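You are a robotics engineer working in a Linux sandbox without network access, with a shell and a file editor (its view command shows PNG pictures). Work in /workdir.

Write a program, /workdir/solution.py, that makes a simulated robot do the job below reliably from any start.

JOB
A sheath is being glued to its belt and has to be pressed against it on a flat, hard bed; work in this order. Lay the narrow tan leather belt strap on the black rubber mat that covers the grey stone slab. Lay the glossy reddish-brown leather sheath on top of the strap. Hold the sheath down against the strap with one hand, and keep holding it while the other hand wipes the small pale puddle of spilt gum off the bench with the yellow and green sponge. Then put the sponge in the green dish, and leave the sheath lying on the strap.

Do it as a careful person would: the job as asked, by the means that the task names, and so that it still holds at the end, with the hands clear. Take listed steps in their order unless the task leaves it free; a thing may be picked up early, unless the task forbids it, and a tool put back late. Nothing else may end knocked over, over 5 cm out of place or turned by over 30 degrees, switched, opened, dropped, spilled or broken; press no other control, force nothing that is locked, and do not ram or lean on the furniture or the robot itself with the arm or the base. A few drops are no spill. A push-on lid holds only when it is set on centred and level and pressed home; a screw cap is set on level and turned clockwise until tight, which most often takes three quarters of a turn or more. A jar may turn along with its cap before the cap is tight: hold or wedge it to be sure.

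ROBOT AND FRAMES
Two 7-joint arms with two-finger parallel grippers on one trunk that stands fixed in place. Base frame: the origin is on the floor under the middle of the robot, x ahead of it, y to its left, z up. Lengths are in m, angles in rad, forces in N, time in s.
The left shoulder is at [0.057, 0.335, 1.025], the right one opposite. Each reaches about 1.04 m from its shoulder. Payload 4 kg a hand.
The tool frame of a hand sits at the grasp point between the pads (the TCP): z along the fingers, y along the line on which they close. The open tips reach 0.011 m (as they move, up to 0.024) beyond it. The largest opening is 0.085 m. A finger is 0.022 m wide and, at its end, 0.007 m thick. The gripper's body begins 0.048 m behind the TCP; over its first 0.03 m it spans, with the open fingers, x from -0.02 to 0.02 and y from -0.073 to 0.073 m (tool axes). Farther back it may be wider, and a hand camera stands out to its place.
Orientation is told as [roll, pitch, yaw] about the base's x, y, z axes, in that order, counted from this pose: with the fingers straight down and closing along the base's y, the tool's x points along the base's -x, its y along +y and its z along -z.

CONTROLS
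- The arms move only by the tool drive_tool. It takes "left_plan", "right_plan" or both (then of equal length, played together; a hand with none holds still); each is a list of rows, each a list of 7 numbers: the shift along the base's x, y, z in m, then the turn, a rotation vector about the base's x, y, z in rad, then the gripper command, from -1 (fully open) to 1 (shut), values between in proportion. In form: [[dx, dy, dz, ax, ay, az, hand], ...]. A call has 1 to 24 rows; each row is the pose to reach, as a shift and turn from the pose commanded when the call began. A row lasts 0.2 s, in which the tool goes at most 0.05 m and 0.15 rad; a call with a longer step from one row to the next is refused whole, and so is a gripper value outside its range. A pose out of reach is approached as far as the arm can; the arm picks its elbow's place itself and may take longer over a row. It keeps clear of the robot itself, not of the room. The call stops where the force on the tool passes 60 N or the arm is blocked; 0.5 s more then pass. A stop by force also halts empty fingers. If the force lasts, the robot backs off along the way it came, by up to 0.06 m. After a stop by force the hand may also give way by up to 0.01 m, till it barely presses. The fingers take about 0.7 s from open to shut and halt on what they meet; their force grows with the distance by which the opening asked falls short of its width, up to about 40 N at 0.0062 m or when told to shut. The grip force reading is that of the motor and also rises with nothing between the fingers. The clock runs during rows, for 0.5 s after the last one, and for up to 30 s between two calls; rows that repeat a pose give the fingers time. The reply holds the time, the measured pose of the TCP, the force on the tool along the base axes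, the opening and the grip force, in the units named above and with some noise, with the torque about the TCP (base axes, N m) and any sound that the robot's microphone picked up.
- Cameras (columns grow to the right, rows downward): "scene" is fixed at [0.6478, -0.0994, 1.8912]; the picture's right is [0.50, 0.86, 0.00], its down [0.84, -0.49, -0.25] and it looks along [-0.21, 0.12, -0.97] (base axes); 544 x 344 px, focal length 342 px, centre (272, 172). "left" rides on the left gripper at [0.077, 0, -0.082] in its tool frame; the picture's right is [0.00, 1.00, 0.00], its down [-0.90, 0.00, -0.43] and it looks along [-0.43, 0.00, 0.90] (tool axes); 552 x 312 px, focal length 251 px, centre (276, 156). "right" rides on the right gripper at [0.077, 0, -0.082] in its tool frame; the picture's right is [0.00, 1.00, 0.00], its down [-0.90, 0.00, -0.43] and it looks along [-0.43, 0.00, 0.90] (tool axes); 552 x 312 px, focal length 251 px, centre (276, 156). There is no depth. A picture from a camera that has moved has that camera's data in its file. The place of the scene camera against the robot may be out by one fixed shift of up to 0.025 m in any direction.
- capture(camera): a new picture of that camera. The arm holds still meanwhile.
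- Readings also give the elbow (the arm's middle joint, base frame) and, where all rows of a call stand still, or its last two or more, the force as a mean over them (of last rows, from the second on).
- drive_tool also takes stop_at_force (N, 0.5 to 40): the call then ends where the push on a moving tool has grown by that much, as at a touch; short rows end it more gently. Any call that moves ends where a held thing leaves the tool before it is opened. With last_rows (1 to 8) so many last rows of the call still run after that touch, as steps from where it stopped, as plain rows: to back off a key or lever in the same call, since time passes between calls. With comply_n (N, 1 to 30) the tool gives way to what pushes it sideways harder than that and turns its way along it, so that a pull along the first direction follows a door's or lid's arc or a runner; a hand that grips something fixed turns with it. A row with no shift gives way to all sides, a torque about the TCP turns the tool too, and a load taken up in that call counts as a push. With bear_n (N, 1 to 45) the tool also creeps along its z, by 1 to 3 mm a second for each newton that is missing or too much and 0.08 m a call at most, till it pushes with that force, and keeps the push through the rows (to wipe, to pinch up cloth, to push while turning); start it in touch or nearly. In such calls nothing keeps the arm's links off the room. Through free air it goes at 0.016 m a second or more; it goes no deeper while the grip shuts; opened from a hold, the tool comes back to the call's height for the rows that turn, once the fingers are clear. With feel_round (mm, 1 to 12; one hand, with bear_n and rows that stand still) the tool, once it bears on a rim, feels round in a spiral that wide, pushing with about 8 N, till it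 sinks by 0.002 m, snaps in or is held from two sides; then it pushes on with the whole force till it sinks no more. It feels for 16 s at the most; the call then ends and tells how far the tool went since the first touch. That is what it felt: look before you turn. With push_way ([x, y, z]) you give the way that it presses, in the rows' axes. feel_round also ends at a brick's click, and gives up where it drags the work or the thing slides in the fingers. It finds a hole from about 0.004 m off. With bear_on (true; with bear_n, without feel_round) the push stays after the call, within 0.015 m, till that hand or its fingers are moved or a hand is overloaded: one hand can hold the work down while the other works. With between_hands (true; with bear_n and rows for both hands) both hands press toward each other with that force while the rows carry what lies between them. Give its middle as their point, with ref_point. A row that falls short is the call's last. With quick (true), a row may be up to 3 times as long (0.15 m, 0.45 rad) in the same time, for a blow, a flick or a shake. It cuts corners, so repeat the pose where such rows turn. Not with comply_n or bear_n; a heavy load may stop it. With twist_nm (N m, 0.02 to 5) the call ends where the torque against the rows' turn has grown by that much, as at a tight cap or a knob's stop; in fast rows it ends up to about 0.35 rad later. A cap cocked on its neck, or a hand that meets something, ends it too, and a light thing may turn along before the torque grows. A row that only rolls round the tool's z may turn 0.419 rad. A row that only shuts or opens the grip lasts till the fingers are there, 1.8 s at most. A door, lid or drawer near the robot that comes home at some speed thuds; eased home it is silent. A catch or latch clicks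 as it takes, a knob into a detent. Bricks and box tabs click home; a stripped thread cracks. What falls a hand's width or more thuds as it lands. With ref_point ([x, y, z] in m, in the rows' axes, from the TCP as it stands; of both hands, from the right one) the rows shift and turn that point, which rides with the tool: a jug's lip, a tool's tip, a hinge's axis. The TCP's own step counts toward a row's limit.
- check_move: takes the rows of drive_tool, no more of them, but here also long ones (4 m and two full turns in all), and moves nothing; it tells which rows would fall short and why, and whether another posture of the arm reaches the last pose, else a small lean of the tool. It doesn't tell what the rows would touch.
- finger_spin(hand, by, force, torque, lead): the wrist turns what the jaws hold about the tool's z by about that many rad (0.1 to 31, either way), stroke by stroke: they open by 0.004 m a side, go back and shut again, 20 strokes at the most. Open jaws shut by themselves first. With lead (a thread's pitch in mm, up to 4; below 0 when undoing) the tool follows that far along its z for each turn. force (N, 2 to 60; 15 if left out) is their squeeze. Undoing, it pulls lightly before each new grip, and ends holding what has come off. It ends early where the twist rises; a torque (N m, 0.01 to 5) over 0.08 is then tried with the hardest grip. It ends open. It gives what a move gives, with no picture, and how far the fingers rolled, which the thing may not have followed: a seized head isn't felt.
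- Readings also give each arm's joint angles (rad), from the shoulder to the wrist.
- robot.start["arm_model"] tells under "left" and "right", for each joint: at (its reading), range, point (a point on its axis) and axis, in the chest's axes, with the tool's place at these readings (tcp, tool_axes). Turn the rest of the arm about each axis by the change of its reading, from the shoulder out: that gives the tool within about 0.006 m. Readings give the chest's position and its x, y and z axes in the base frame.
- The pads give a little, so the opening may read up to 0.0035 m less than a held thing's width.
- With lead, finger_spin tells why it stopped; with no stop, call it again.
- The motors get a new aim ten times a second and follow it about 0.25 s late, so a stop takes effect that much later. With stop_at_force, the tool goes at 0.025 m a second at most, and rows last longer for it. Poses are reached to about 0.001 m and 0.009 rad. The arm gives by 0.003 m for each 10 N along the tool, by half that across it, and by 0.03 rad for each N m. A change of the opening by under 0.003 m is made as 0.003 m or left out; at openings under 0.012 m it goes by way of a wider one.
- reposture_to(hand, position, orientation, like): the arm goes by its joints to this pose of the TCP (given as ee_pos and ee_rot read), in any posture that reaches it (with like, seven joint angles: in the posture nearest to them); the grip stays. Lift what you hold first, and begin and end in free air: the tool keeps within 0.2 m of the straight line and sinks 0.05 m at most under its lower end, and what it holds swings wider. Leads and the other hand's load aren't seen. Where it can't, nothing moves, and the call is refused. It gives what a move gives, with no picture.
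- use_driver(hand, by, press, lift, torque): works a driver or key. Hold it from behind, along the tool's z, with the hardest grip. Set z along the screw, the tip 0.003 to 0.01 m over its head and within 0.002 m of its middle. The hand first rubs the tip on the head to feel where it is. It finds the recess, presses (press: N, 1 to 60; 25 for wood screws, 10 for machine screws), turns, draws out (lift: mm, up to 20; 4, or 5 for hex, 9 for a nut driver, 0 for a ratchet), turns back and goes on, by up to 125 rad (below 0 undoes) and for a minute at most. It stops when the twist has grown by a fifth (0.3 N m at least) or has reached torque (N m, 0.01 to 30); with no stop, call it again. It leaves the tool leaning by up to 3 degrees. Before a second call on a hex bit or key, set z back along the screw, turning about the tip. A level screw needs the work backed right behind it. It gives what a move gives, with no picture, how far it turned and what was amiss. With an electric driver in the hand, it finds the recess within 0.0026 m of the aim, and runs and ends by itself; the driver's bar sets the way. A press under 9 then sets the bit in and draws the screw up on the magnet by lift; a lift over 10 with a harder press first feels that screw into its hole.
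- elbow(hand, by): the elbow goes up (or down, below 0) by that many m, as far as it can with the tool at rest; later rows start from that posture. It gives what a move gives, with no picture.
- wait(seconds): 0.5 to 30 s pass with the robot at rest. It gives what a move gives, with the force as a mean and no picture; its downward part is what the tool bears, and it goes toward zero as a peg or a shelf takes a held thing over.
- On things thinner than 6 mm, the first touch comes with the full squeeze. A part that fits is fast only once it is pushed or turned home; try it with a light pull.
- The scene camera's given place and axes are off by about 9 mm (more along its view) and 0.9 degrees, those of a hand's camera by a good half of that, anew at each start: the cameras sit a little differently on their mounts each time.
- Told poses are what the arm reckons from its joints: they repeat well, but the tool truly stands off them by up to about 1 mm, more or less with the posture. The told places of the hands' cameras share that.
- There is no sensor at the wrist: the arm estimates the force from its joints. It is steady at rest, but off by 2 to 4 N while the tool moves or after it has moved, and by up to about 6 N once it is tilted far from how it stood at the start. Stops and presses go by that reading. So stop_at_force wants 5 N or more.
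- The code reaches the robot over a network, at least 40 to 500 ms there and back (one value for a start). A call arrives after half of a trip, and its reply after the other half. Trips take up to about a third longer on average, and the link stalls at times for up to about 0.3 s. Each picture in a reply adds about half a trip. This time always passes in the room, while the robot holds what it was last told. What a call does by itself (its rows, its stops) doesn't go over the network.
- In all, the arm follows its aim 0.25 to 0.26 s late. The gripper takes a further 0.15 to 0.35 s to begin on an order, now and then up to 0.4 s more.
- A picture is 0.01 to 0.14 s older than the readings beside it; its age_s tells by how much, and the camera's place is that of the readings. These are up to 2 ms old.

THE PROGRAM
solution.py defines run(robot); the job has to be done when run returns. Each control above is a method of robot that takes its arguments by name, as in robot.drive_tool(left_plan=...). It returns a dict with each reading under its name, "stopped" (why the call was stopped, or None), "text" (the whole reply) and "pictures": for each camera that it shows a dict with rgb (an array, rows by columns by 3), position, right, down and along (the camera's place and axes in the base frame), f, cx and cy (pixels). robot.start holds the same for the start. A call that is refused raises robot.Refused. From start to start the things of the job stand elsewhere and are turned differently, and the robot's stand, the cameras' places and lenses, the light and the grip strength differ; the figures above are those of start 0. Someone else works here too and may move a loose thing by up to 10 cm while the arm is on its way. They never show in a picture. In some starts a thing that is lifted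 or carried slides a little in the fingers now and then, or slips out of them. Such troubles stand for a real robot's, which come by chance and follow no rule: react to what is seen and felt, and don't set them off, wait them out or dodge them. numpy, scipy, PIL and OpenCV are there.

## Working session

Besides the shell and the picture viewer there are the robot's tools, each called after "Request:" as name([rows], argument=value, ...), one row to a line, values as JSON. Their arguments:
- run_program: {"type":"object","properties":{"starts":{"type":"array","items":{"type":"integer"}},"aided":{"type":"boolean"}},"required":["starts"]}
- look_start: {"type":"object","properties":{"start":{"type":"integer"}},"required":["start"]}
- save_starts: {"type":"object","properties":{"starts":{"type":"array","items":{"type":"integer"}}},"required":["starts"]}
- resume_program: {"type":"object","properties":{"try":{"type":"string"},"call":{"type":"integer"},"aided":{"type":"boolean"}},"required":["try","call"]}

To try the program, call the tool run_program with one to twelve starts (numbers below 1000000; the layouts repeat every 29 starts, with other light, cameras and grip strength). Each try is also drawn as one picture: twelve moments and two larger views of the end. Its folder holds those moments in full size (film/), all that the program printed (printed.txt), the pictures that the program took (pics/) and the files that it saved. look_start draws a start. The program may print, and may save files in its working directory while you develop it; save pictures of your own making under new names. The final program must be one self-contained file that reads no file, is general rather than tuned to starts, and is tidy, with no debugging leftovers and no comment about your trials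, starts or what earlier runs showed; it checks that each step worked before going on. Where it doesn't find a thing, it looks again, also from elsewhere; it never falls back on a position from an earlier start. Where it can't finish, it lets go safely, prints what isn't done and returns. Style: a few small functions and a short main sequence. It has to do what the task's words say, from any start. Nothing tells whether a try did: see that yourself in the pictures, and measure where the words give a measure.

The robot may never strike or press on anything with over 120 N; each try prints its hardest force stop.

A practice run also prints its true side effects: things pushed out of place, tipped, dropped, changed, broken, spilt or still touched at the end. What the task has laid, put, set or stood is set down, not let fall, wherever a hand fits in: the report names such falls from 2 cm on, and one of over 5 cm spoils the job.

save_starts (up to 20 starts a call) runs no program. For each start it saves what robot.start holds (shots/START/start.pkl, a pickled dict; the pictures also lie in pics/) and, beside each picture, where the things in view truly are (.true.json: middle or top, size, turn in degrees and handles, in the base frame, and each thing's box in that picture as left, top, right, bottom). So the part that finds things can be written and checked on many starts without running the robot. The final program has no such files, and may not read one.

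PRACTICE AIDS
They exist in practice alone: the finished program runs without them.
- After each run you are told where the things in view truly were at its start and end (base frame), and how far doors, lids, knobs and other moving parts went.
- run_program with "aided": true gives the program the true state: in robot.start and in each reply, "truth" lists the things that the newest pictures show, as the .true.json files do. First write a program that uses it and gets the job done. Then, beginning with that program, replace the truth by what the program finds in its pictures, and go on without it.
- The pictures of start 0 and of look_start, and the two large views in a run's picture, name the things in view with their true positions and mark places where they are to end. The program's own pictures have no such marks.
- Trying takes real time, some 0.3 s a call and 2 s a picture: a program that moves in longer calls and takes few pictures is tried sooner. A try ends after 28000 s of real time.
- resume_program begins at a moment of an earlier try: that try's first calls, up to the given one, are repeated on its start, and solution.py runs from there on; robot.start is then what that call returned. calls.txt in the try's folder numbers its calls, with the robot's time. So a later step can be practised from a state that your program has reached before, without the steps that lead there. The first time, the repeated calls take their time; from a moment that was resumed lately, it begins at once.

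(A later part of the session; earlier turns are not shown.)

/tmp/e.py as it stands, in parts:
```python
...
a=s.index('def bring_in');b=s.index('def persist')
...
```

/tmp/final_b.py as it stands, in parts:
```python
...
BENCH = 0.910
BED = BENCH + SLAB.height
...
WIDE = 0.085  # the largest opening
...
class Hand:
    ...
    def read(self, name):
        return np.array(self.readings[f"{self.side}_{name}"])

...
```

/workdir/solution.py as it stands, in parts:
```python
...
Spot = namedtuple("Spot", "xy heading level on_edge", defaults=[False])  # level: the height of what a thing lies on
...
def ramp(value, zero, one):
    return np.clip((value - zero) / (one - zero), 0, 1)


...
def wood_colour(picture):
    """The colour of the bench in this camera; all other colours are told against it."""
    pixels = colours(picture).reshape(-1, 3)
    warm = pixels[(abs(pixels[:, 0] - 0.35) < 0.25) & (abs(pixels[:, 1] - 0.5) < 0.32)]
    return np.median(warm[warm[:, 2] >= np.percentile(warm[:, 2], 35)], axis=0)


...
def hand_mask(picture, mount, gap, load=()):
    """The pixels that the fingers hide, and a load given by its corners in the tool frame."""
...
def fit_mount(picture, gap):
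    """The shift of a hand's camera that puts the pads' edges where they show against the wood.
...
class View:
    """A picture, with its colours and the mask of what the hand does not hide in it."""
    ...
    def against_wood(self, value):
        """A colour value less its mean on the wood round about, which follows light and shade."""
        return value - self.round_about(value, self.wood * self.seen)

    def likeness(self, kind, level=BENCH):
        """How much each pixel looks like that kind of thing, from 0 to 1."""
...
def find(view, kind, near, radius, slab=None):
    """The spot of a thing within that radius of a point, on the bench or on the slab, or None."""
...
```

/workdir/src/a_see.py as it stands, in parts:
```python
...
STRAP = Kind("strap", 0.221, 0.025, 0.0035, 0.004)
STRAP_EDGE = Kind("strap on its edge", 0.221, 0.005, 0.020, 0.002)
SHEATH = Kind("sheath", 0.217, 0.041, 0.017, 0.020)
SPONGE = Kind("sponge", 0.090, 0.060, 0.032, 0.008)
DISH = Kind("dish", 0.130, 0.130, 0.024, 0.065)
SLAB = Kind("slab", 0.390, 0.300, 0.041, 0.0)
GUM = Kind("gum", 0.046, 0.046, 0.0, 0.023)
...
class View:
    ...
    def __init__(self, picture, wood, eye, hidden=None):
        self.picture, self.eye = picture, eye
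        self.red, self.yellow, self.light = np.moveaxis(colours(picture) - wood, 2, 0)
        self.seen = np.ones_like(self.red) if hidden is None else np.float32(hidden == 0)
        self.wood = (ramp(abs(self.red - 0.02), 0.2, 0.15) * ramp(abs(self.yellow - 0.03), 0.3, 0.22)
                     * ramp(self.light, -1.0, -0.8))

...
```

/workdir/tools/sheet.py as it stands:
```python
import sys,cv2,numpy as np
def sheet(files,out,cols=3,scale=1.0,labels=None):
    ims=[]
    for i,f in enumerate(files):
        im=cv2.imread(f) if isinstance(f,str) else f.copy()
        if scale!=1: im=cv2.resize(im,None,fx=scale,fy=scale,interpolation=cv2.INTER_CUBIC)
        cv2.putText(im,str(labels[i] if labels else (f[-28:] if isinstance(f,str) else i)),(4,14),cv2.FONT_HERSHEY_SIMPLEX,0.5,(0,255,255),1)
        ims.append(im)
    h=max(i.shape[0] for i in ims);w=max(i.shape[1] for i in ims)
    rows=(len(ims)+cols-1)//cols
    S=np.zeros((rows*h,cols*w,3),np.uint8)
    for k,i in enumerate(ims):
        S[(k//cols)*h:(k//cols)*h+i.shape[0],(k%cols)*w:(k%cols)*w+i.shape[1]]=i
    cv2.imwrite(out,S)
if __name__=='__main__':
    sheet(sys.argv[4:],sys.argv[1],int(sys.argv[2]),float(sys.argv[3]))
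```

View /workdir/view/a.png

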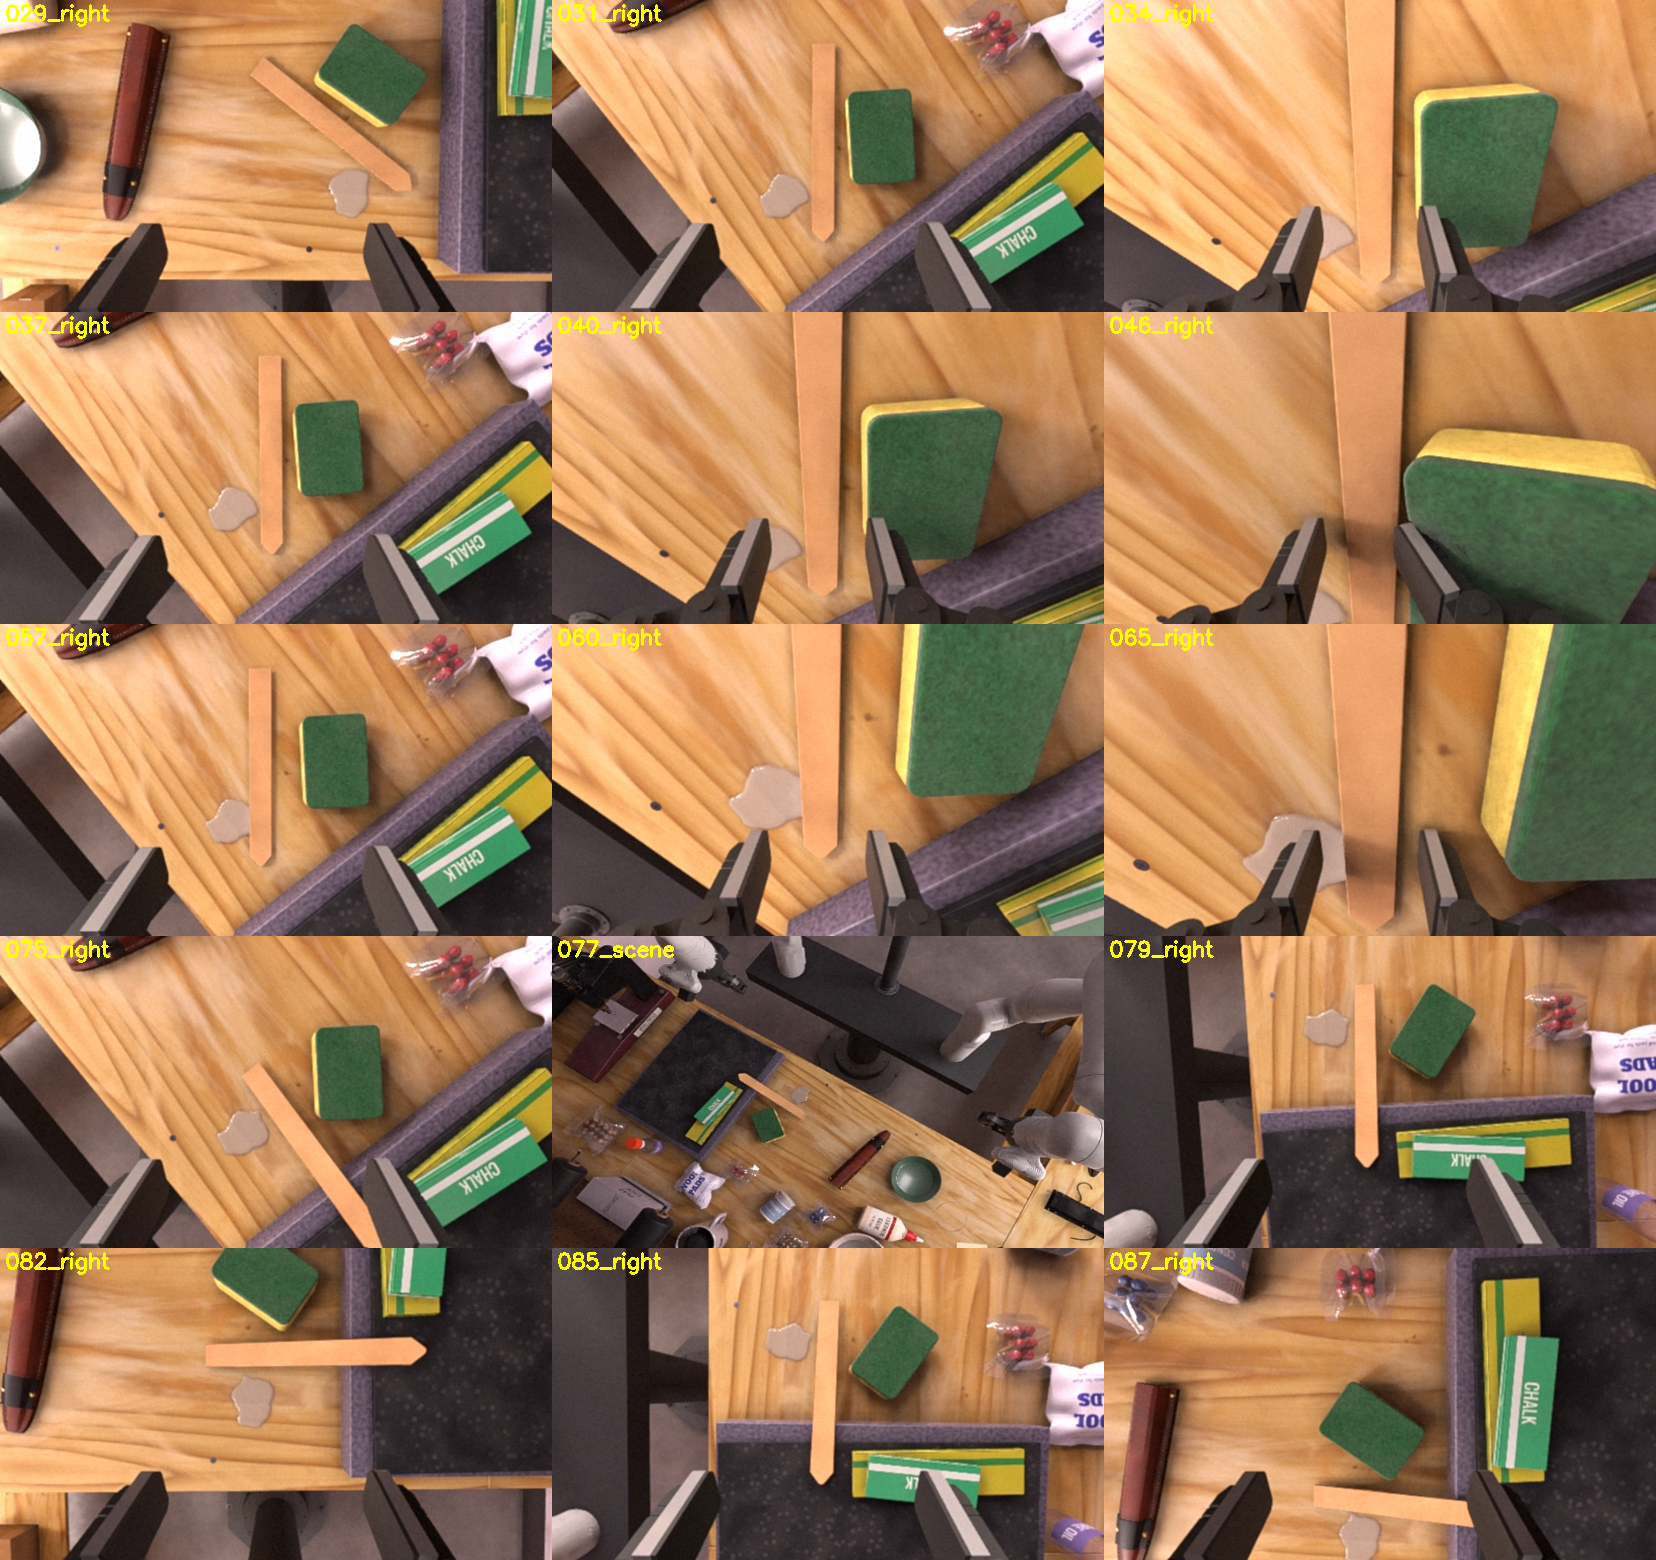

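```bash
cd /workdir && cat tools/common.py; cat runs/034_start58019/pics/079_right.json; cat > /tmp/r1.py <<'E'
import sys,json,cv2,numpy as np
sys.path.insert(0,'/workdir')
import solution as S
d='/workdir/runs/034_start58019/pics/'
def load(n):
    j=json.load(open(d+n+'.json'));p={k:(np.array(v) if isinstance(v,list) else v) for k,v in j.items()}
    p['rgb']=cv2.imread(d+n+'.png')[...,::-1].copy();return p
p0=load('000_right');wood=S.wood_colour(p0);c,m=S.fit_mount(p0,S.WIDE);print(wood,c,m)
slab=S.Spot(np.array([0.625,-0.23]),0.0,S.BENCH)
ims=[]
for n in ['057_right','075_right','079_right','082_right','085_right','087_right']:
    p=load(n);v=S.View(p,wood,p['position'],S.hand_mask(p,m,S.WIDE))
    print(n,S.find(v,S.STRAP,np.array([0.557,-0.037]),0.25,slab))
    pink=v.against_wood(v.red-0.37*v.yellow+0.12*v.light)
    row=[p['rgb'][...,::-1]]+[cv2.cvtColor(np.uint8(255*x),cv2.COLOR_GRAY2BGR) for x in (v.likeness(S.STRAP,S.BED),v.wood,S.ramp(pink,-0.05,0.1))]
    ims.append(np.hstack(row))
    for q in ([0.557,0.04,0.92],[0.557,-0.0,0.93],[0.557,-0.05,0.94],[0.557,-0.12,0.955],[0.59,0.1,0.914],[0.53,0.1,0.914]):
        r=np.array(q)-p['position'];u=int(p['cx']+p['f']*r@p['right']/(r@p['along']));w=int(p['cy']+p['f']*r@p['down']/(r@p['along']))
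        if 0<=u<552 and 0<=w<312: print('   ',q,u,w,p['rgb'][w,u],np.round([v.red[w,u],v.yellow[w,u],v.light[w,u],pink[w,u]],3))
cv2.imwrite('/workdir/view/a.png',cv2.resize(np.vstack(ims),None,fx=.75,fy=.75,interpolation=cv2.INTER_AREA))
E
python3 /tmp/r1.py
```

```text
import json,pickle,numpy as np,cv2,sys,glob,os
sys.path.insert(0,'/workdir/tools');sys.path.insert(0,'/workdir')
from sheet import sheet
def load(png):
    d=json.load(open(png[:-4]+'.json'))
    p={k:(np.array(v) if isinstance(v,list) else v) for k,v in d.items()}
    p['rgb']=cv2.imread(png)[:,:,::-1].copy()
    return p
def truth(s):
    T={}
    for c in ('scene','left','right'):
        for t in json.load(open(f'/workdir/shots/{s}/pics/000_{c}.true.json'))['things']: T[t['name']]=t
    return T
def ortho(p,z,x0,x1,y0,y1,res):
    xs=np.arange(x0,x1,res);ys=np.arange(y0,y1,res)
    X,Y=np.meshgrid(xs,ys,indexing='ij')
    d=np.stack([X,Y,np.full_like(X,z)],-1)-p['position']
    w=d@p['along'];u=p['cx']-.5+p['f']*(d@p['right'])/w;v=p['cy']-.5+p['f']*(d@p['down'])/w
    return cv2.remap(p['rgb'],u.astype('f4'),v.astype('f4'),cv2.INTER_LINEAR)
{"position": [0.5695, -0.0581, 1.2458], "right": [0.999, -0.0452, -0.0026], "down": [-0.0452, -0.9985, 0.0298], "along": [-0.0039, -0.0296, -0.9996], "f": 250.6, "cx": 276.0, "cy": 156.0, "age_s": 0.132}[0.32176304 0.42050838 5.0798078 ] 0.265728687628746 [ 0.0006 -0.0093  0.0012]
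057_right Spot(xy=array([0.56651057, 0.04900901]), heading=np.float64(0.9075712110370514), level=0.91, on_edge=False)
    [0.557, 0.04, 0.92] 258 154 [252 173 118] [ 0.048 -0.048  0.101  0.06 ]
    [0.557, -0.0, 0.93] 280 182 [229 170 113] [-0.036 -0.023  0.048 -0.03 ]
    [0.557, -0.05, 0.94] 309 220 [220 162 105] [-0.023  0.011 -0.004 -0.023]
    [0.557, -0.12, 0.955] 353 278 [50 42 42] [-0.162 -0.444 -1.117 -0.123]
    [0.59, 0.1, 0.914] 249 95 [241 168 111] [ 0.04  -0.013  0.026  0.029]
    [0.53, 0.1, 0.914] 208 127 [237 171 116] [-0.01  -0.04   0.079  0.001]
075_right Spot(xy=array([ 0.54039752, -0.17797484]), heading=np.float64(1.4660765716752369), level=0.9510000000000001, on_edge=False)
    [0.557, 0.04, 0.92] 270 154 [255 182 128] [ 0.001 -0.072  0.152  0.041]
    [0.557, -0.0, 0.93] 292 183 [255 185 130] [-0.011 -0.078  0.162  0.035]
    [0.557, -0.05, 0.94] 322 221 [251 189 129] [-0.048 -0.063  0.176 -0.007]
    [0.557, -0.12, 0.955] 367 279 [254 175 120] [ 0.037 -0.068  0.111  0.027]
    [0.59, 0.1, 0.914] 261 95 [207 140  81] [ 0.05   0.088 -0.133  0.002]
    [0.53, 0.1, 0.914] 220 127 [225 162 110] [-0.006 -0.041  0.028  0.007]
079_right None
    [0.557, 0.04, 0.92] 263 72 [255 187 132] [-0.014 -0.078  0.165  0.026]
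    [0.557, -0.0, 0.93] 264 102 [253 182 130] [-0.01  -0.085  0.16   0.034]
    [0.557, -0.05, 0.94] 266 142 [255 191 133] [-0.04  -0.079  0.183  0.005]
    [0.557, -0.12, 0.955] 268 202 [252 175 120] [ 0.023 -0.058  0.131  0.028]
    [0.59, 0.1, 0.914] 286 26 [219 153  95] [ 0.01   0.031 -0.031 -0.007]
    [0.53, 0.1, 0.914] 240 28 [225 158 103] [ 0.017 -0.013  0.003  0.013]
082_right Spot(xy=array([ 0.5510003, -0.0410349]), heading=np.float64(-1.5533430342749532), level=0.9510000000000001, on_edge=False)
    [0.557, 0.04, 0.92] 240 105 [255 183 129] [ 0.001 -0.072  0.152  0.043]
    [0.557, -0.0, 0.93] 275 103 [253 180 125] [ 0.    -0.074  0.15   0.047]
    [0.557, -0.05, 0.94] 322 102 [251 184 125] [-0.019 -0.053  0.152  0.016]
    [0.557, -0.12, 0.955] 395 99 [252 171 117] [ 0.048 -0.053  0.109  0.029]
    [0.59, 0.1, 0.914] 188 77 [213 149  88] [ 0.023  0.077 -0.095 -0.015]
    [0.53, 0.1, 0.914] 189 129 [222 159 107] [-0.004 -0.03   0.004  0.002]
085_right None
    [0.557, 0.04, 0.92] 278 77 [255 193 138] [-0.051 -0.086  0.192  0.001]
    [0.557, -0.0, 0.93] 277 107 [251 189 133] [-0.05  -0.08   0.183  0.004]
    [0.557, -0.05, 0.94] 277 147 [255 203 141] [-0.086 -0.066  0.208 -0.032]
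    [0.557, -0.12, 0.955] 275 206 [255 189 131] [-0.021 -0.063  0.163  0.015]
    [0.59, 0.1, 0.914] 304 33 [228 163  98] [ 0.008  0.05  -0.005 -0.016]
    [0.53, 0.1, 0.914] 258 32 [235 163 105] [0.026 0.004 0.028 0.016]
087_right None
    [0.557, 0.04, 0.92] 241 244 [250 183 129] [-0.02  -0.086  0.164  0.03 ]
    [0.557, -0.0, 0.93] 276 247 [255 188 134] [-0.023 -0.09   0.174  0.037]
    [0.557, -0.05, 0.94] 323 251 [255 199 142] [-0.064 -0.091  0.189  0.004]
    [0.557, -0.12, 0.955] 395 257 [74 58 59] [-0.107 -0.419 -0.869 -0.051]
    [0.59, 0.1, 0.914] 191 214 [207 144  89] [ 0.027  0.028 -0.092  0.005]
    [0.53, 0.1, 0.914] 191 265 [240 180 130] [-0.037 -0.098  0.119  0.005]
```

View /workdir/view/a.png

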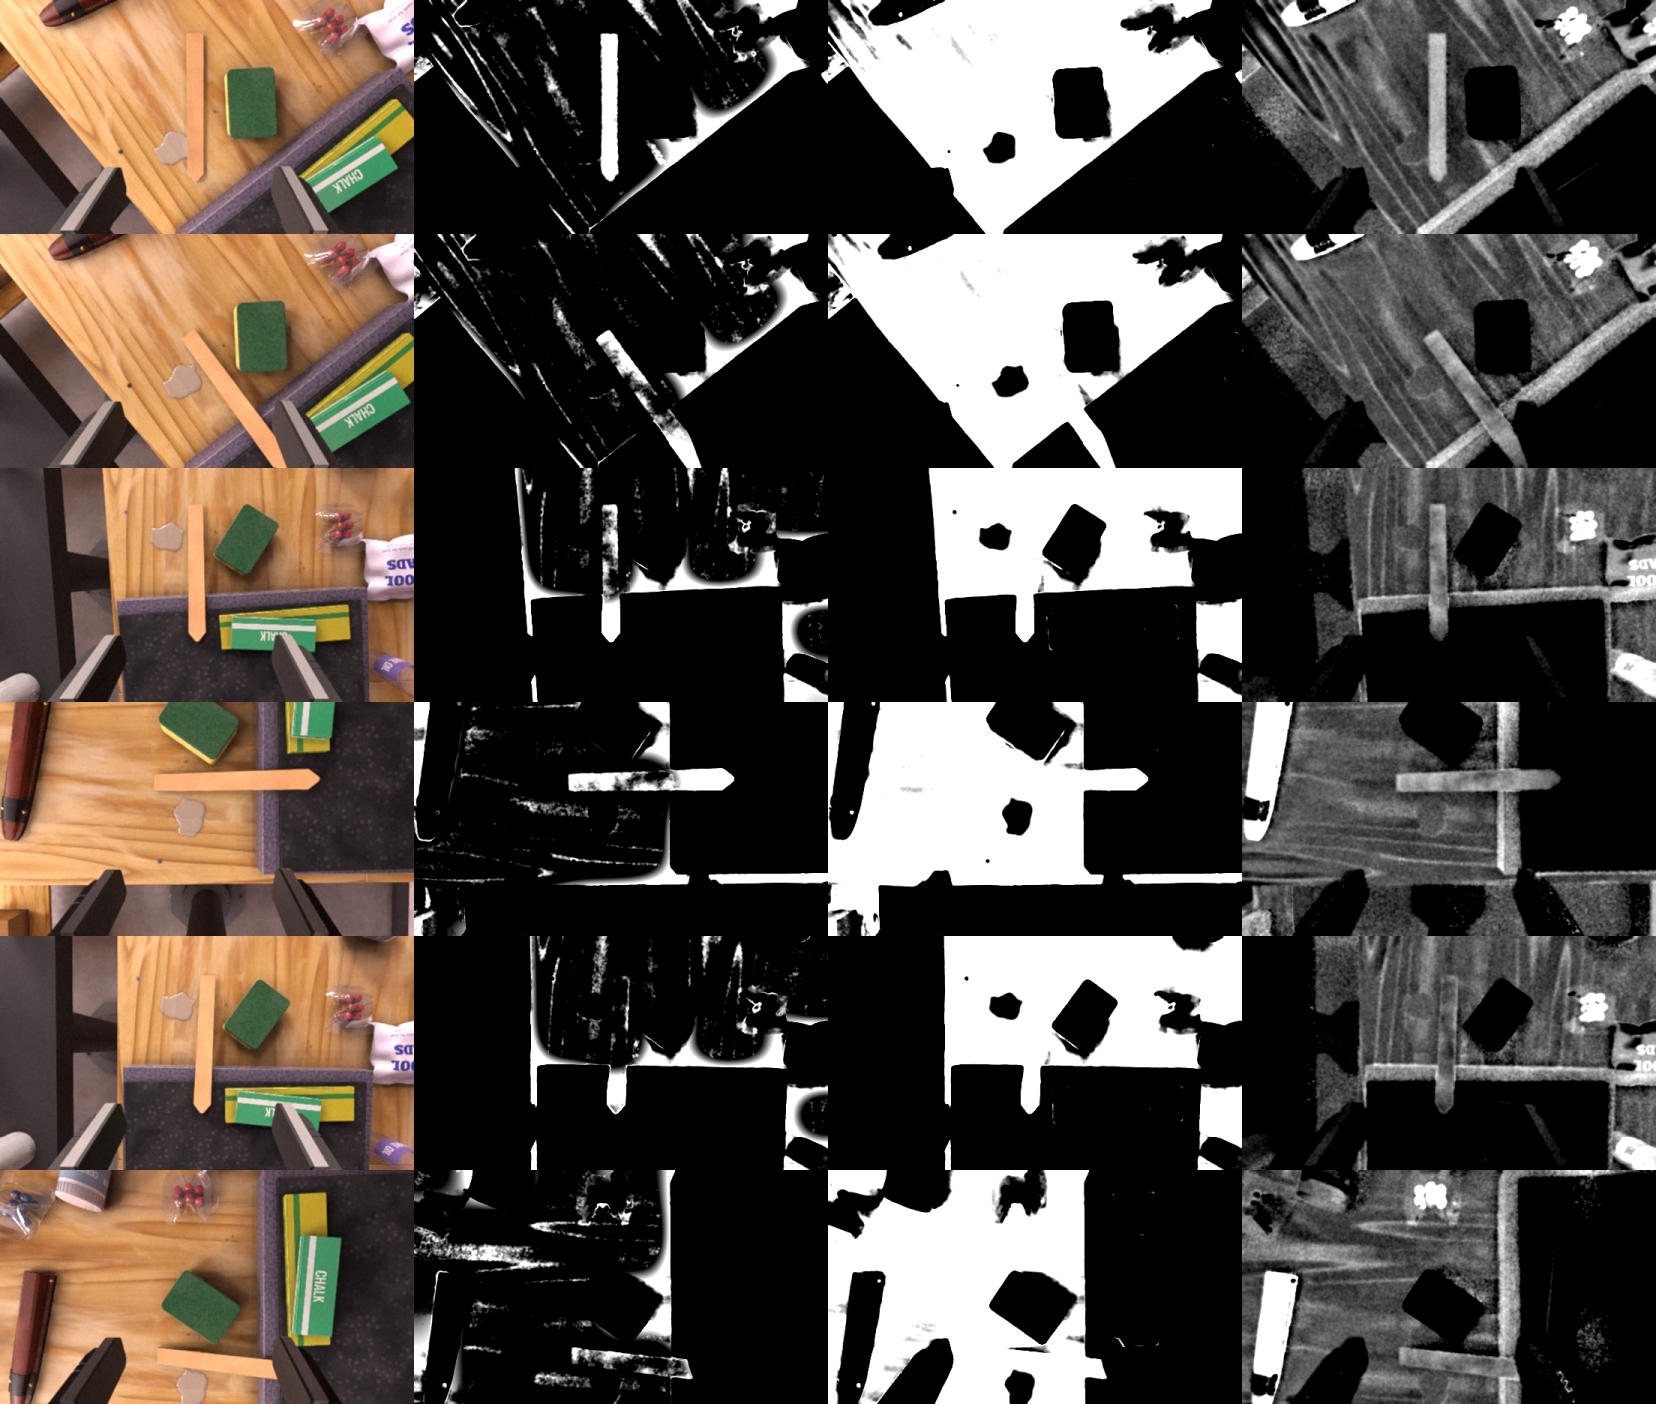

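```bash
cd /workdir && cat tools/rg.py; echo ------; cat tools/t9.py; echo -----; cat tools/t8.py; ls runs | sed 's/_start.*//' | uniq -c | tr '\n' ' '; ls shots | wc -l; nproc; cat src/z_debug.py; ls src
```

```text
"""offline regression on dumped find calls"""
import sys;sys.path.insert(0,'/workdir/tools')
from common import *
exec(open('/workdir/src/a_see.py').read())
np.set_printoptions(precision=3,suppress=True)
K={k.name:k for k in (STRAP,STRAP_EDGE,SHEATH,SPONGE,DISH,SLAB,GUM)}
_fit=best_fit;fits=[]
def best_fit(*a):
    r=_fit(*a);fits.append(r);return r
def redo(f):
    d=pickle.load(open(f,'rb'));a=list(d['args'])
    if len(a)==2:a.append(np.zeros(3))
    if np.linalg.norm(a[2])<.1:a[2]=a[0]['position']+a[2]@np.array([a[0][k] for k in('right','down','along')])
    v=View(*a);k=K[d['kind']];fits.clear()
    s=find(v,k,d['near'],d['radius'],d['slab'] and Spot(*d['slab']));t=d['truth'];e=None
    if t and s:
        if 'yaw' in t:h=np.radians(t['yaw'])
        else:
            q=np.array(t['corners']);x=max(q[1]-q[0],q[2]-q[1],key=lambda v:np.hypot(*v[:2]));h=np.arctan2(x[1],x[0])
        if k is DISH:h=0
        x=(s.xy-t['centre'][:2])*1000;e=(x@along(s.heading),x@across(s.heading),(np.degrees(s.heading-h)+90)%180-90)
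    a,b,_=max(fits[1::2],key=lambda f:f[0])
    return d,v,k,s,e,a/max(b,.01),b
def line(f):
    d,v,k,s,e,q,b=redo(f)
    return '%-42s %s q%.2f/%.2f %s'%(f[5:],'scene' if v.red.shape[0]==344 else 'hand ',q,b,'NONE' if s is None else ('%6.1f %6.1f %5.1f'%e if e else 'found'))
def draw(f):
    d,v,k,s,e,q,b=redo(f);p=v.picture
    a=p['rgb'][:,:,::-1].copy();m=np.uint8(np.dstack([v.seen*.3,v.wood*v.seen*.5,v.likeness(k,s.level if s else BENCH)*v.seen])*255).copy()
    if s:
        P=np.array([[*(s.xy+along(s.heading)*i*k.length/2+across(s.heading)*j*k.width/2),s.level+k.height*(0.6 if k is SHEATH else 1)] for i,j in((1,1),(1,-1),(-1,-1),(-1,1))])-v.eye
        uv=np.c_[P@p['right'],P@p['down']]/(P@p['along'])[:,None]*p['f']+[p['cx'],p['cy']]
        for im in (a,m): cv2.polylines(im,[np.int32(uv)],True,(255,255,0),1)
    return [a,m]
if __name__=='__main__':
    if sys.argv[1]=='draw':
        fs=sys.argv[2:];sheet(sum([draw(f) for f in fs],[]),'view/a.png',4,0.8,sum([[f[5:],''] for f in fs],[]))
    else:
        from multiprocessing import Pool
        with Pool(4) as P:
            for l in P.map(line,sys.argv[1:]):print(l)
------
from t4 import *
ims=[]
for run,n,g in (('runs/011_start16','057_left',.062),('runs/011_start16','059_left',.062),('runs/011_start16','076_right',.062),('runs/008_start0','036_right',.062)):
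    v=view_of(run,n,g)
    ims+=[v.picture['rgb'][:,:,::-1],np.uint8(np.dstack([v.seen*.3,v.wood*v.seen*.6,v.likeness(SHEATH)*v.seen])*255),cv2.applyColorMap(np.uint8(ramp(v.red-.5*v.yellow,-.1,.5)*255),cv2.COLORMAP_JET)]
sheet(ims,'view/a.png',3,1)
-----
import sys,os;sys.argv=['x'];sys.path.insert(0,'/workdir/tools')
exec(open('/workdir/tools/rg.py').read().split("if __name__")[0])
N={STRAP:'leather strap',SHEATH:'russet sheath',SPONGE:'sponge',DISH:'green dish',SLAB:'granite slab'}
def one(s):
    T=truth(s);p=load(f'shots/{s}/pics/000_scene.png');v=View(p,wood_colour(p),p['position']);o='%2d'%s
    c=np.array(T['pounding mat']['centre'][:2])+[.003,.005];slab=Spot(c,0.,BENCH)
    for k in (SLAB,STRAP,SHEATH,SPONGE,DISH,GUM):
        fits.clear();f=find(v,k,np.array([.55,.05]),.55,None if k is SLAB else slab);a,b,_=fits[1]
        t=c+[-.115,.252] if k is GUM else c if k is SLAB else T[N[k]]['centre'][:2] if N[k] in T else np.zeros(2)
        o+=' | %s %s q%.2f'%(k.name[:3],None if f is None else '%4d %4d'%tuple((f.xy-t)*1000),a/max(b,.01))
    return o
from multiprocessing import Pool
with Pool(2) as P:print('\n'.join(P.map(one,[int(d) for d in sorted(os.listdir('shots'),key=int)])))
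      1 003       1 004       1 005       1 006       1 007       1 008       1 009       1 010       4 011       1 012       1 013       8 014       6 015       6 016       6 017       1 018       1 019       4 020      12 021       1 022       6 023       1 024       1 025      12 026       1 027       4 028       8 029      12 030      12 031       8 032      12 033      12 034 29
2


# ---- development only
import json as _json
np.set_printoptions(precision=3,suppress=True,linewidth=200)
_N={'strap':'leather strap','strap on its edge':'leather strap','sheath':'russet sheath','sponge':'sponge','dish':'green dish','slab':'granite slab'}
_T={};_log=open('log.txt','w');_n=[0]
def _p(*a): print(*a,file=_log,flush=True)
class _Spy:
    def __init__(s,r): s._r=r;s.start=r.start;s.Refused=r.Refused
    def __getattr__(s,k):
        def f(**kw):
            r=getattr(s._r,k)(**kw);_n[0]+=1
            for t in r.get('truth',[]) or []:_T[t['name']]=t
            if k=='drive_tool':
                h='left' if 'left_plan' in kw else 'right'
                _p(_n[0],'t%.0f'%r['time_s'],h[0],len(kw[h+'_plan']),np.array(r[h+'_ee_pos']).round(4).tolist(),'rot',np.round(r[h+'_ee_rot'],2).tolist(),'J%.1f,%.1f,%.1f,%.1f'%tuple(np.array(r[h+'_joint angles'])[[0,1,2,6]]),'SHORT' if 'out of reach' in r['text'] else '','F',r[h+'_contact_force'],'gap',r[h+'_finger_gap'],r[h+'_grasp_force'],('hold%.0f'%r['right_contact_force'][2] if 'right_still pressing with' in r else ''),(r['stopped'] or '').replace('the force on the tool changed by as much as was asked; the commanded pose now lies on the row\'s line, as far along as the tool got','touch')[:150])
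            elif k=='reposture_to': _p(_n[0],'t%.0f'%r['time_s'],'REPOSTURE',kw,r[kw['hand']+'_joint angles'],r[kw['hand']+'_ee_pos'],r['stopped'])
            elif k=='capture': _p(_n[0],'capture',kw['camera'])
            return r
        return f
_find=find;_fit=best_fit;_fits=[]
def best_fit(*a):
    r=_fit(*a);_fits.append(r);return r
import pickle as _pk
def find(view,kind,near,radius,slab=None):
    _fits.clear();f=_find(view,kind,near,radius,slab);o=''
    t=_T.get(_N.get(kind.name))
    _pk.dump(dict(args=view._args,kind=kind.name,near=near,radius=radius,slab=slab and tuple(slab),truth=t,found=f and tuple(f)),open('find_%03d_%s.pkl'%(_n[0],kind.name.split()[-1]),'wb'))
    if kind in (GUM,SPONGE) and f:
        g=view.plan(view.against_wood(view.yellow) if kind is GUM else view.yellow-view.red,Spot(f.xy,0,BENCH+kind.height),(10,10),.001);o='col %.2f '%np.median(g)
    if t and f:
        if 'yaw' in t:h=np.radians(t['yaw'])
        else:
            q=np.array(t['corners']);e=max(q[1]-q[0],q[2]-q[1],key=lambda v:np.hypot(*v[:2]));h=np.arctan2(e[1],e[0])
        if kind is DISH:h=0
        d=(f.xy-t['centre'][:2])*1000;o+='ERR %.1f %.1f %.1f'%(d@along(f.heading),d@across(f.heading),(np.degrees(f.heading-h)+90)%180-90)
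    if t:o+=' true %s tilt %s'%(t['centre'],t.get('tilt'))
    _p('   FIND',kind.name,'scene' if view.picture['rgb'].shape[0]==344 else 'hand',None if f is None else '%s %.0f %.3f'%(f.xy,np.degrees(f.heading),f.level),' '.join('q%.2f/%.2f'%(a/max(b,.01),b) for a,b,_ in _fits[1::2]),o)
    return f
_vi=View.__init__
def _vinit(s,*a): _vi(s,*a);s._args=a
View.__init__=_vinit
_gl=gum_left
def gum_left(left,gum):
    r=_gl(left,gum);v=left.view;a=v.plan(v.against_wood(v.yellow)*v.seen,gum,(70,70),.001)
    _pk.dump(dict(args=v._args,gum=tuple(gum)),open('gum_%03d.pkl'%_n[0],'wb'))
    _p('   GUMLEFT',r,'min %.2f'%cv2.blur(a[18:-18,18:-18],(3,3)).min());return r
_run=run
def run(robot): _run(_Spy(robot))
a_see.py
b_move.py
c_job.py
x_cling.py
x_drag.py
x_drop.py
x_gum.py
x_rel.py
x_resume.py
x_short.py
z_debug.py
```

```bash
cd /workdir && cat > /tmp/r2.py <<'E'
import sys,glob,cv2,numpy as np,os
seen=set();out=[]
for d in sorted(glob.glob('/workdir/runs/0[2-3]*')):
    s=d.split('start')[1]
    if s in seen: continue
    seen.add(s);o=[]
    for side in ('left','right','scene'):
        fr=[]
        for f in sorted(glob.glob(d+f'/pics/*_{side}.png')):
            im=cv2.imread(f)[::2,::2].astype(float);b,g,r=im[...,0],im[...,1],im[...,2]
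            warm=(r>g*1.1)&(g>b*1.2)&(r>120)
            if warm.mean()>.1: fr.append(((r>=250)&warm).sum()/warm.sum())
        o.append(max(fr) if fr else 0)
    out.append((max(o),os.path.basename(d),o))
for m,d,o in sorted(out)[::-1][:30]: print(d,np.round(o,3))
print(len(out))
E
python3 /tmp/r2.py; ls runs/*/find_*_strap.pkl | wc -l;  ls runs/*/find_*_edge.pkl | wc -l; ls runs/*/find_*.pkl | wc -l
```

```text
032_start12 [0.067 0.537 0.115]
034_start58019 [0.003 0.496 0.002]
020_start26 [0.095 0.457 0.   ]
033_start58010 [0.    0.387 0.034]
023_start6 [0.    0.387 0.018]
034_start58017 [0.   0.35 0.  ]
023_start18 [0.008 0.328 0.006]
034_start58016 [0.004 0.321 0.026]
023_start27 [0.007 0.32  0.037]
026_start212 [0.    0.316 0.024]
033_start58005 [0.048 0.314 0.   ]
031_start231 [0.    0.271 0.003]
031_start3007 [0.002 0.261 0.   ]
031_start229 [0.002 0.258 0.046]
026_start210 [0.    0.24  0.002]
033_start58002 [0.007 0.238 0.067]
032_start0 [0.    0.224 0.115]
021_start104 [0.    0.214 0.188]
026_start206 [0.005 0.19  0.002]
031_start228 [0.013 0.182 0.091]
034_start58012 [0.132 0.181 0.033]
034_start58023 [0.    0.176 0.   ]
031_start3006 [0.    0.16  0.015]
029_start21 [0.    0.132 0.   ]
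032_start9 [0.002 0.129 0.002]
033_start58000 [0.107 0.007 0.   ]
033_start58001 [0.    0.099 0.   ]
034_start58013 [0.    0.098 0.06 ]
028_start19 [0.095 0.    0.   ]
031_start3002 [0.003 0.092 0.002]
94
1183
13
3561
```

```bash
cd /workdir && cat > tools/gain.py <<'E'
"""over-exposure regression: python3 tools/gain.py source.py kind stride gains..."""
import sys,os;sys.path.insert(0,'/workdir/tools')
os.environ['OMP_NUM_THREADS']='1'
from common import *
cv2.setNumThreads(1)
exec(open(sys.argv[1]).read())
K={k.name:k for k in (STRAP,STRAP_EDGE,SHEATH,SPONGE,DISH,SLAB,GUM)}
_fit=best_fit;fits=[]
def best_fit(*a):
    r=_fit(*a);fits.append(r);return r
def one(job):
    f,g=job
    d=pickle.load(open(f,'rb'));a=list(d['args'])
    if len(a)==2:a.append(np.zeros(3))
    if np.linalg.norm(a[2])<.1:a[2]=a[0]['position']+a[2]@np.array([a[0][k] for k in('right','down','along')])
    a[0]=dict(a[0],rgb=np.uint8(np.clip(a[0]['rgb']*g,0,255)))
    if a[0]['rgb'].shape[0]==344:a[1]=wood_colour(a[0])
    try: v=View(*a);k=K[d['kind']];fits.clear();s=find(v,k,d['near'],d['radius'],d['slab'] and Spot(*d['slab']))
    except Exception as e: return f,g,'ERR',0,None,None
    x,b,_=max(fits[1::2],key=lambda f:f[0])
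    return f,g,s and tuple(s),x/max(b,.01),d['truth'],a[0]['rgb'].shape[0]==344
if __name__=='__main__':
    from multiprocessing import Pool
    fs=sorted(glob.glob(f'runs/0[23]*/find_*_{sys.argv[2]}.pkl'))[::int(sys.argv[3])]
    with Pool(2) as P: R=P.map(one,[(f,float(g)) for f in fs for g in sys.argv[4:]],8)
    pickle.dump(R,open('/tmp/gain_%s_%s.pkl'%(os.path.basename(sys.argv[1])[:-3],sys.argv[2]),'wb'))
E
cat > tools/gaincmp.py <<'E'
import sys,pickle,numpy as np,collections
def L(n): return {(f,g):r for f,g,*r in pickle.load(open(f'/tmp/gain_{n}_{sys.argv[1]}.pkl','rb'))}
ref=L('old')
for n in sys.argv[2:]:
    R=L(n);C=collections.defaultdict(collections.Counter);Q=collections.defaultdict(list);bad=[]
    for (f,g),(s,q,t,scene) in R.items():
        r=ref[f,1.0][0]
        if r=='ERR':continue
        if r is None: c='none' if s is None else 'extra'
        elif s is None: c='lost'
        else:
            d=s[0]-r[0];u=np.array([np.cos(r[1]),np.sin(r[1])])
            c='ok' if abs(d@u)<.03 and abs(d[0]*u[1]-d[1]*u[0])<.006 and abs(np.sin(s[1]-r[1]))<.08 else 'WRONG'
        C[g,scene][c]+=1
        if c=='ok':Q[g,scene].append(q)
        if c in('WRONG','extra') or (c=='lost' and g==1):bad.append((f[5:],g,c,round(float(q),2)))
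    for k in sorted(C,key=lambda k:k[::-1]):print(n,k,dict(C[k]),'q5/50',np.percentile(Q[k],[5,50]).round(2))
    print(bad[:25])
E
cp src/a_see.py /tmp/old.py; time python3 tools/gain.py /tmp/old.py strap 2 1.0 1.1 1.2 && python3 tools/gaincmp.py strap old
```

```text
old (1.0, False) {'ok': 329, 'none': 16} q5/50 [0.76 0.88]
old (1.1, False) {'ok': 323, 'lost': 4, 'none': 16, 'WRONG': 2} q5/50 [0.75 0.88]
old (1.2, False) {'ok': 296, 'lost': 25, 'WRONG': 8, 'none': 16} q5/50 [0.73 0.87]
old (1.0, True) {'ok': 41, 'none': 2} q5/50 [0.7  0.81]
old (1.1, True) {'ok': 41, 'none': 2} q5/50 [0.7  0.81]
old (1.2, True) {'ok': 40, 'none': 2, 'WRONG': 1} q5/50 [0.69 0.81]
[('020_start26/find_041_strap.pkl', 1.2, 'WRONG', 0.33), ('023_start18/find_024_strap.pkl', 1.1, 'WRONG', 0.77), ('023_start18/find_028_strap.pkl', 1.1, 'WRONG', 0.32), ('026_start203/find_007_strap.pkl', 1.2, 'WRONG', 0.51), ('026_start212/find_015_strap.pkl', 1.2, 'WRONG', 0.61), ('028_start20/find_035_strap.pkl', 1.2, 'WRONG', 0.87), ('029_start21/find_048_strap.pkl', 1.2, 'WRONG', 0.92), ('032_start1/find_024_strap.pkl', 1.2, 'WRONG', 0.39), ('032_start1/find_028_strap.pkl', 1.2, 'WRONG', 0.57), ('032_start12/find_015_strap.pkl', 1.2, 'WRONG', 0.47), ('032_start7/find_064_strap.pkl', 1.2, 'WRONG', 0.88)]
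real	4m27.433s
user	8m34.865s
sys	0m3.947s
```

```bash
cd /workdir && python3 - <<'E'
s=open('/tmp/old.py').read()
a="        self.seen = np.ones_like(self.red)"
def mk(name,line): open(f'/tmp/{name}.py','w').write(s.replace(a,line+"\n"+a,1))
mk('va','''        burnt = (cv2.blur(picture["rgb"][..., 0], (3, 3)) > 248) & (abs(self.yellow) < 0.22)
        self.red[burnt] = np.maximum(self.red[burnt], 0.03)''')
mk('vb','''        burnt = (cv2.blur(picture["rgb"][..., 0], (3, 3)) > 248) & (abs(self.yellow) < 0.22)
        self.red[burnt] = np.maximum(self.red[burnt], 0.0)''')
E
time python3 tools/gain.py /tmp/va.py strap 2 1.0 1.1 1.2;  python3 tools/gaincmp.py strap va
```

```text
va (1.0, False) {'ok': 329, 'none': 16} q5/50 [0.76 0.88]
va (1.1, False) {'ok': 328, 'none': 16, 'lost': 1} q5/50 [0.76 0.88]
va (1.2, False) {'ok': 323, 'WRONG': 2, 'none': 15, 'lost': 4, 'extra': 1} q5/50 [0.72 0.88]
va (1.0, True) {'ok': 41, 'none': 2} q5/50 [0.7  0.81]
va (1.1, True) {'ok': 41, 'none': 2} q5/50 [0.7  0.81]
va (1.2, True) {'ok': 40, 'none': 2, 'WRONG': 1} q5/50 [0.69 0.81]
[('020_start26/find_024_strap.pkl', 1.2, 'WRONG', 0.42), ('023_start111/find_022_strap.pkl', 1.2, 'extra', 0.44), ('023_start18/find_011_strap.pkl', 1.2, 'WRONG', 0.3), ('026_start203/find_007_strap.pkl', 1.2, 'WRONG', 0.58)]
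real	4m18.834s
user	8m23.975s
sys	0m3.831s
```

```bash
cd /workdir && time python3 tools/gain.py /tmp/vb.py strap 2 1.0 1.1 1.2;  python3 tools/gaincmp.py strap vb
```

```text
vb (1.0, False) {'ok': 329, 'none': 16} q5/50 [0.76 0.88]
vb (1.1, False) {'ok': 327, 'none': 16, 'lost': 2} q5/50 [0.75 0.88]
vb (1.2, False) {'ok': 312, 'lost': 13, 'WRONG': 4, 'none': 15, 'extra': 1} q5/50 [0.73 0.88]
vb (1.0, True) {'ok': 41, 'none': 2} q5/50 [0.7  0.81]
vb (1.1, True) {'ok': 41, 'none': 2} q5/50 [0.7  0.81]
vb (1.2, True) {'ok': 40, 'none': 2, 'WRONG': 1} q5/50 [0.69 0.81]
[('021_start104/find_037_strap.pkl', 1.2, 'WRONG', 0.55), ('023_start111/find_022_strap.pkl', 1.2, 'extra', 0.32), ('023_start18/find_024_strap.pkl', 1.2, 'WRONG', 0.61), ('026_start203/find_007_strap.pkl', 1.2, 'WRONG', 0.54), ('026_start212/find_015_strap.pkl', 1.2, 'WRONG', 0.6), ('032_start12/find_015_strap.pkl', 1.2, 'WRONG', 0.48)]
real	4m42.834s
user	8m58.271s
sys	0m4.660s
```

```bash
cd /workdir && sed 's/self.red\[burnt\], 0.03)/self.red[burnt], 0.05)/' /tmp/va.py > /tmp/vc.py && cat > /tmp/r3.py <<'E'
import sys,glob;sys.path.insert(0,'/workdir/tools')
from common import *
d='/workdir/runs/034_start58019/pics/'
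for name in ('old','va','vc'):
    exec(open(f'/tmp/{name}.py').read());_fit=best_fit;fits=[]
    def best_fit(*a):
        r=_fit(*a);fits.append(r);return r
    p0=load(d+'000_right.png');wood=wood_colour(p0);c,m=fit_mount(p0,WIDE);slab=Spot(np.array([0.625,-0.23]),0.0,BENCH)
    print(name);ims=[]
    for f in sorted(glob.glob(d+'*_right.png'))[13:25]:
        p=load(f);v=View(p,wood,p['position'],hand_mask(p,m,WIDE));fits.clear()
        s=find(v,STRAP,np.array([0.557,-0.037]),0.25,slab)
        print('  ',f[-13:],s and (s.xy.round(3).tolist(),round(np.degrees(s.heading)),round(s.level,3)),' '.join('q%.2f/%.2f'%(a/max(b,.01),b) for a,b,_ in fits[1::2]))
        ims+=[p['rgb'][...,::-1],cv2.cvtColor(np.uint8(255*v.likeness(STRAP,BED)*v.seen),cv2.COLOR_GRAY2BGR)]
    if name=='va':sheet(ims[:16],'/workdir/view/a.png',4,.75)
E
python3 /tmp/r3.py; python3 tools/gain.py /tmp/vc.py strap 2 1.0 1.1 1.2;  python3 tools/gaincmp.py strap vc
```

```text
old
   065_right.png ([0.559, 0.041], 52, 0.91) q0.96/0.73 q0.20/0.46
   075_right.png ([0.54, -0.178], 84, 0.951) q0.16/1.00 q0.51/0.32
   079_right.png None q0.00/-0.00 q0.16/1.00
   082_right.png ([0.551, -0.041], -89, 0.951) q0.37/1.00 q0.49/1.00
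   085_right.png None q-0.00/0.00 q0.00/-0.00
   087_right.png None q0.00/-0.00 q0.00/-0.00
   090_right.png None q0.58/0.09 q0.59/0.06
   092_right.png None q0.77/0.10 q0.00/-0.00
   095_right.png ([0.559, -0.038], -90, 0.91) q0.80/0.79 q0.68/0.68
   097_right.png ([0.551, -0.037], 87, 0.91) q0.50/1.00 q0.50/1.00
   100_right.png ([0.549, -0.189], -87, 0.91) q0.56/0.56 q0.77/0.39
   103_right.png None q0.00/-0.00 q-0.27/0.28
va
   065_right.png ([0.559, 0.041], 52, 0.91) q0.96/0.73 q0.21/0.46
   075_right.png ([0.55, -0.037], -92, 0.91) q0.76/0.99 q0.72/0.93
   079_right.png ([0.551, -0.037], 88, 0.91) q0.71/1.00 q0.69/1.00
   082_right.png ([0.551, -0.041], -89, 0.951) q0.77/1.00 q0.80/1.00
   085_right.png ([0.552, -0.038], -92, 0.91) q0.71/1.00 q0.67/1.00
   087_right.png ([0.537, -0.031], 83, 0.91) q0.93/0.81 q0.70/0.69
   090_right.png ([0.557, 0.007], -88, 0.91) q0.81/0.79 q0.58/0.70
   092_right.png ([0.531, -0.029], 82, 0.91) q0.81/0.55 q0.51/0.47
   095_right.png ([0.559, -0.038], -90, 0.91) q0.98/0.79 q0.84/0.68
   097_right.png ([0.552, -0.037], -92, 0.91) q0.79/1.00 q0.73/1.00
   100_right.png ([0.551, -0.049], -92, 0.91) q0.72/1.00 q0.73/0.89
   103_right.png ([0.552, -0.033], -91, 0.951) q0.68/0.52 q0.82/0.46
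vc
   065_right.png ([0.559, 0.041], 52, 0.91) q0.96/0.73 q0.21/0.46
   075_right.png ([0.55, -0.036], -92, 0.91) q0.79/0.99 q0.77/0.93
   079_right.png ([0.55, -0.041], -92, 0.91) q0.79/1.00 q0.69/1.00
   082_right.png ([0.551, -0.041], -88, 0.951) q0.78/1.00 q0.79/1.00
   085_right.png ([0.552, -0.042], -91, 0.91) q0.82/1.00 q0.68/1.00
   087_right.png ([0.537, -0.031], 83, 0.91) q0.92/0.81 q0.68/0.69
   090_right.png ([0.557, 0.007], -88, 0.91) q0.90/0.79 q0.57/0.70
   092_right.png ([0.531, -0.029], 82, 0.91) q0.81/0.55 q0.51/0.47
   095_right.png ([0.559, -0.038], -90, 0.91) q0.99/0.79 q0.83/0.68
   097_right.png ([0.552, -0.039], -92, 0.91) q0.80/1.00 q0.72/1.00
   100_right.png ([0.551, -0.049], -92, 0.91) q0.78/1.00 q0.77/0.89
   103_right.png ([0.551, -0.021], -91, 0.91) q0.88/0.52 q0.83/0.46
vc (1.0, False) {'ok': 329, 'none': 16} q5/50 [0.76 0.88]
vc (1.1, False) {'ok': 328, 'none': 16, 'lost': 1} q5/50 [0.76 0.88]
vc (1.2, False) {'ok': 328, 'none': 14, 'extra': 2, 'lost': 1} q5/50 [0.71 0.87]
vc (1.0, True) {'ok': 41, 'none': 2} q5/50 [0.7  0.81]
vc (1.1, True) {'ok': 41, 'none': 2} q5/50 [0.7  0.81]
vc (1.2, True) {'ok': 40, 'none': 2, 'WRONG': 1} q5/50 [0.69 0.81]
[('023_start111/find_022_strap.pkl', 1.2, 'extra', 0.48), ('024_start111/find_019_strap.pkl', 1.2, 'extra', 0.3), ('026_start203/find_007_strap.pkl', 1.2, 'WRONG', 0.58)]
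```

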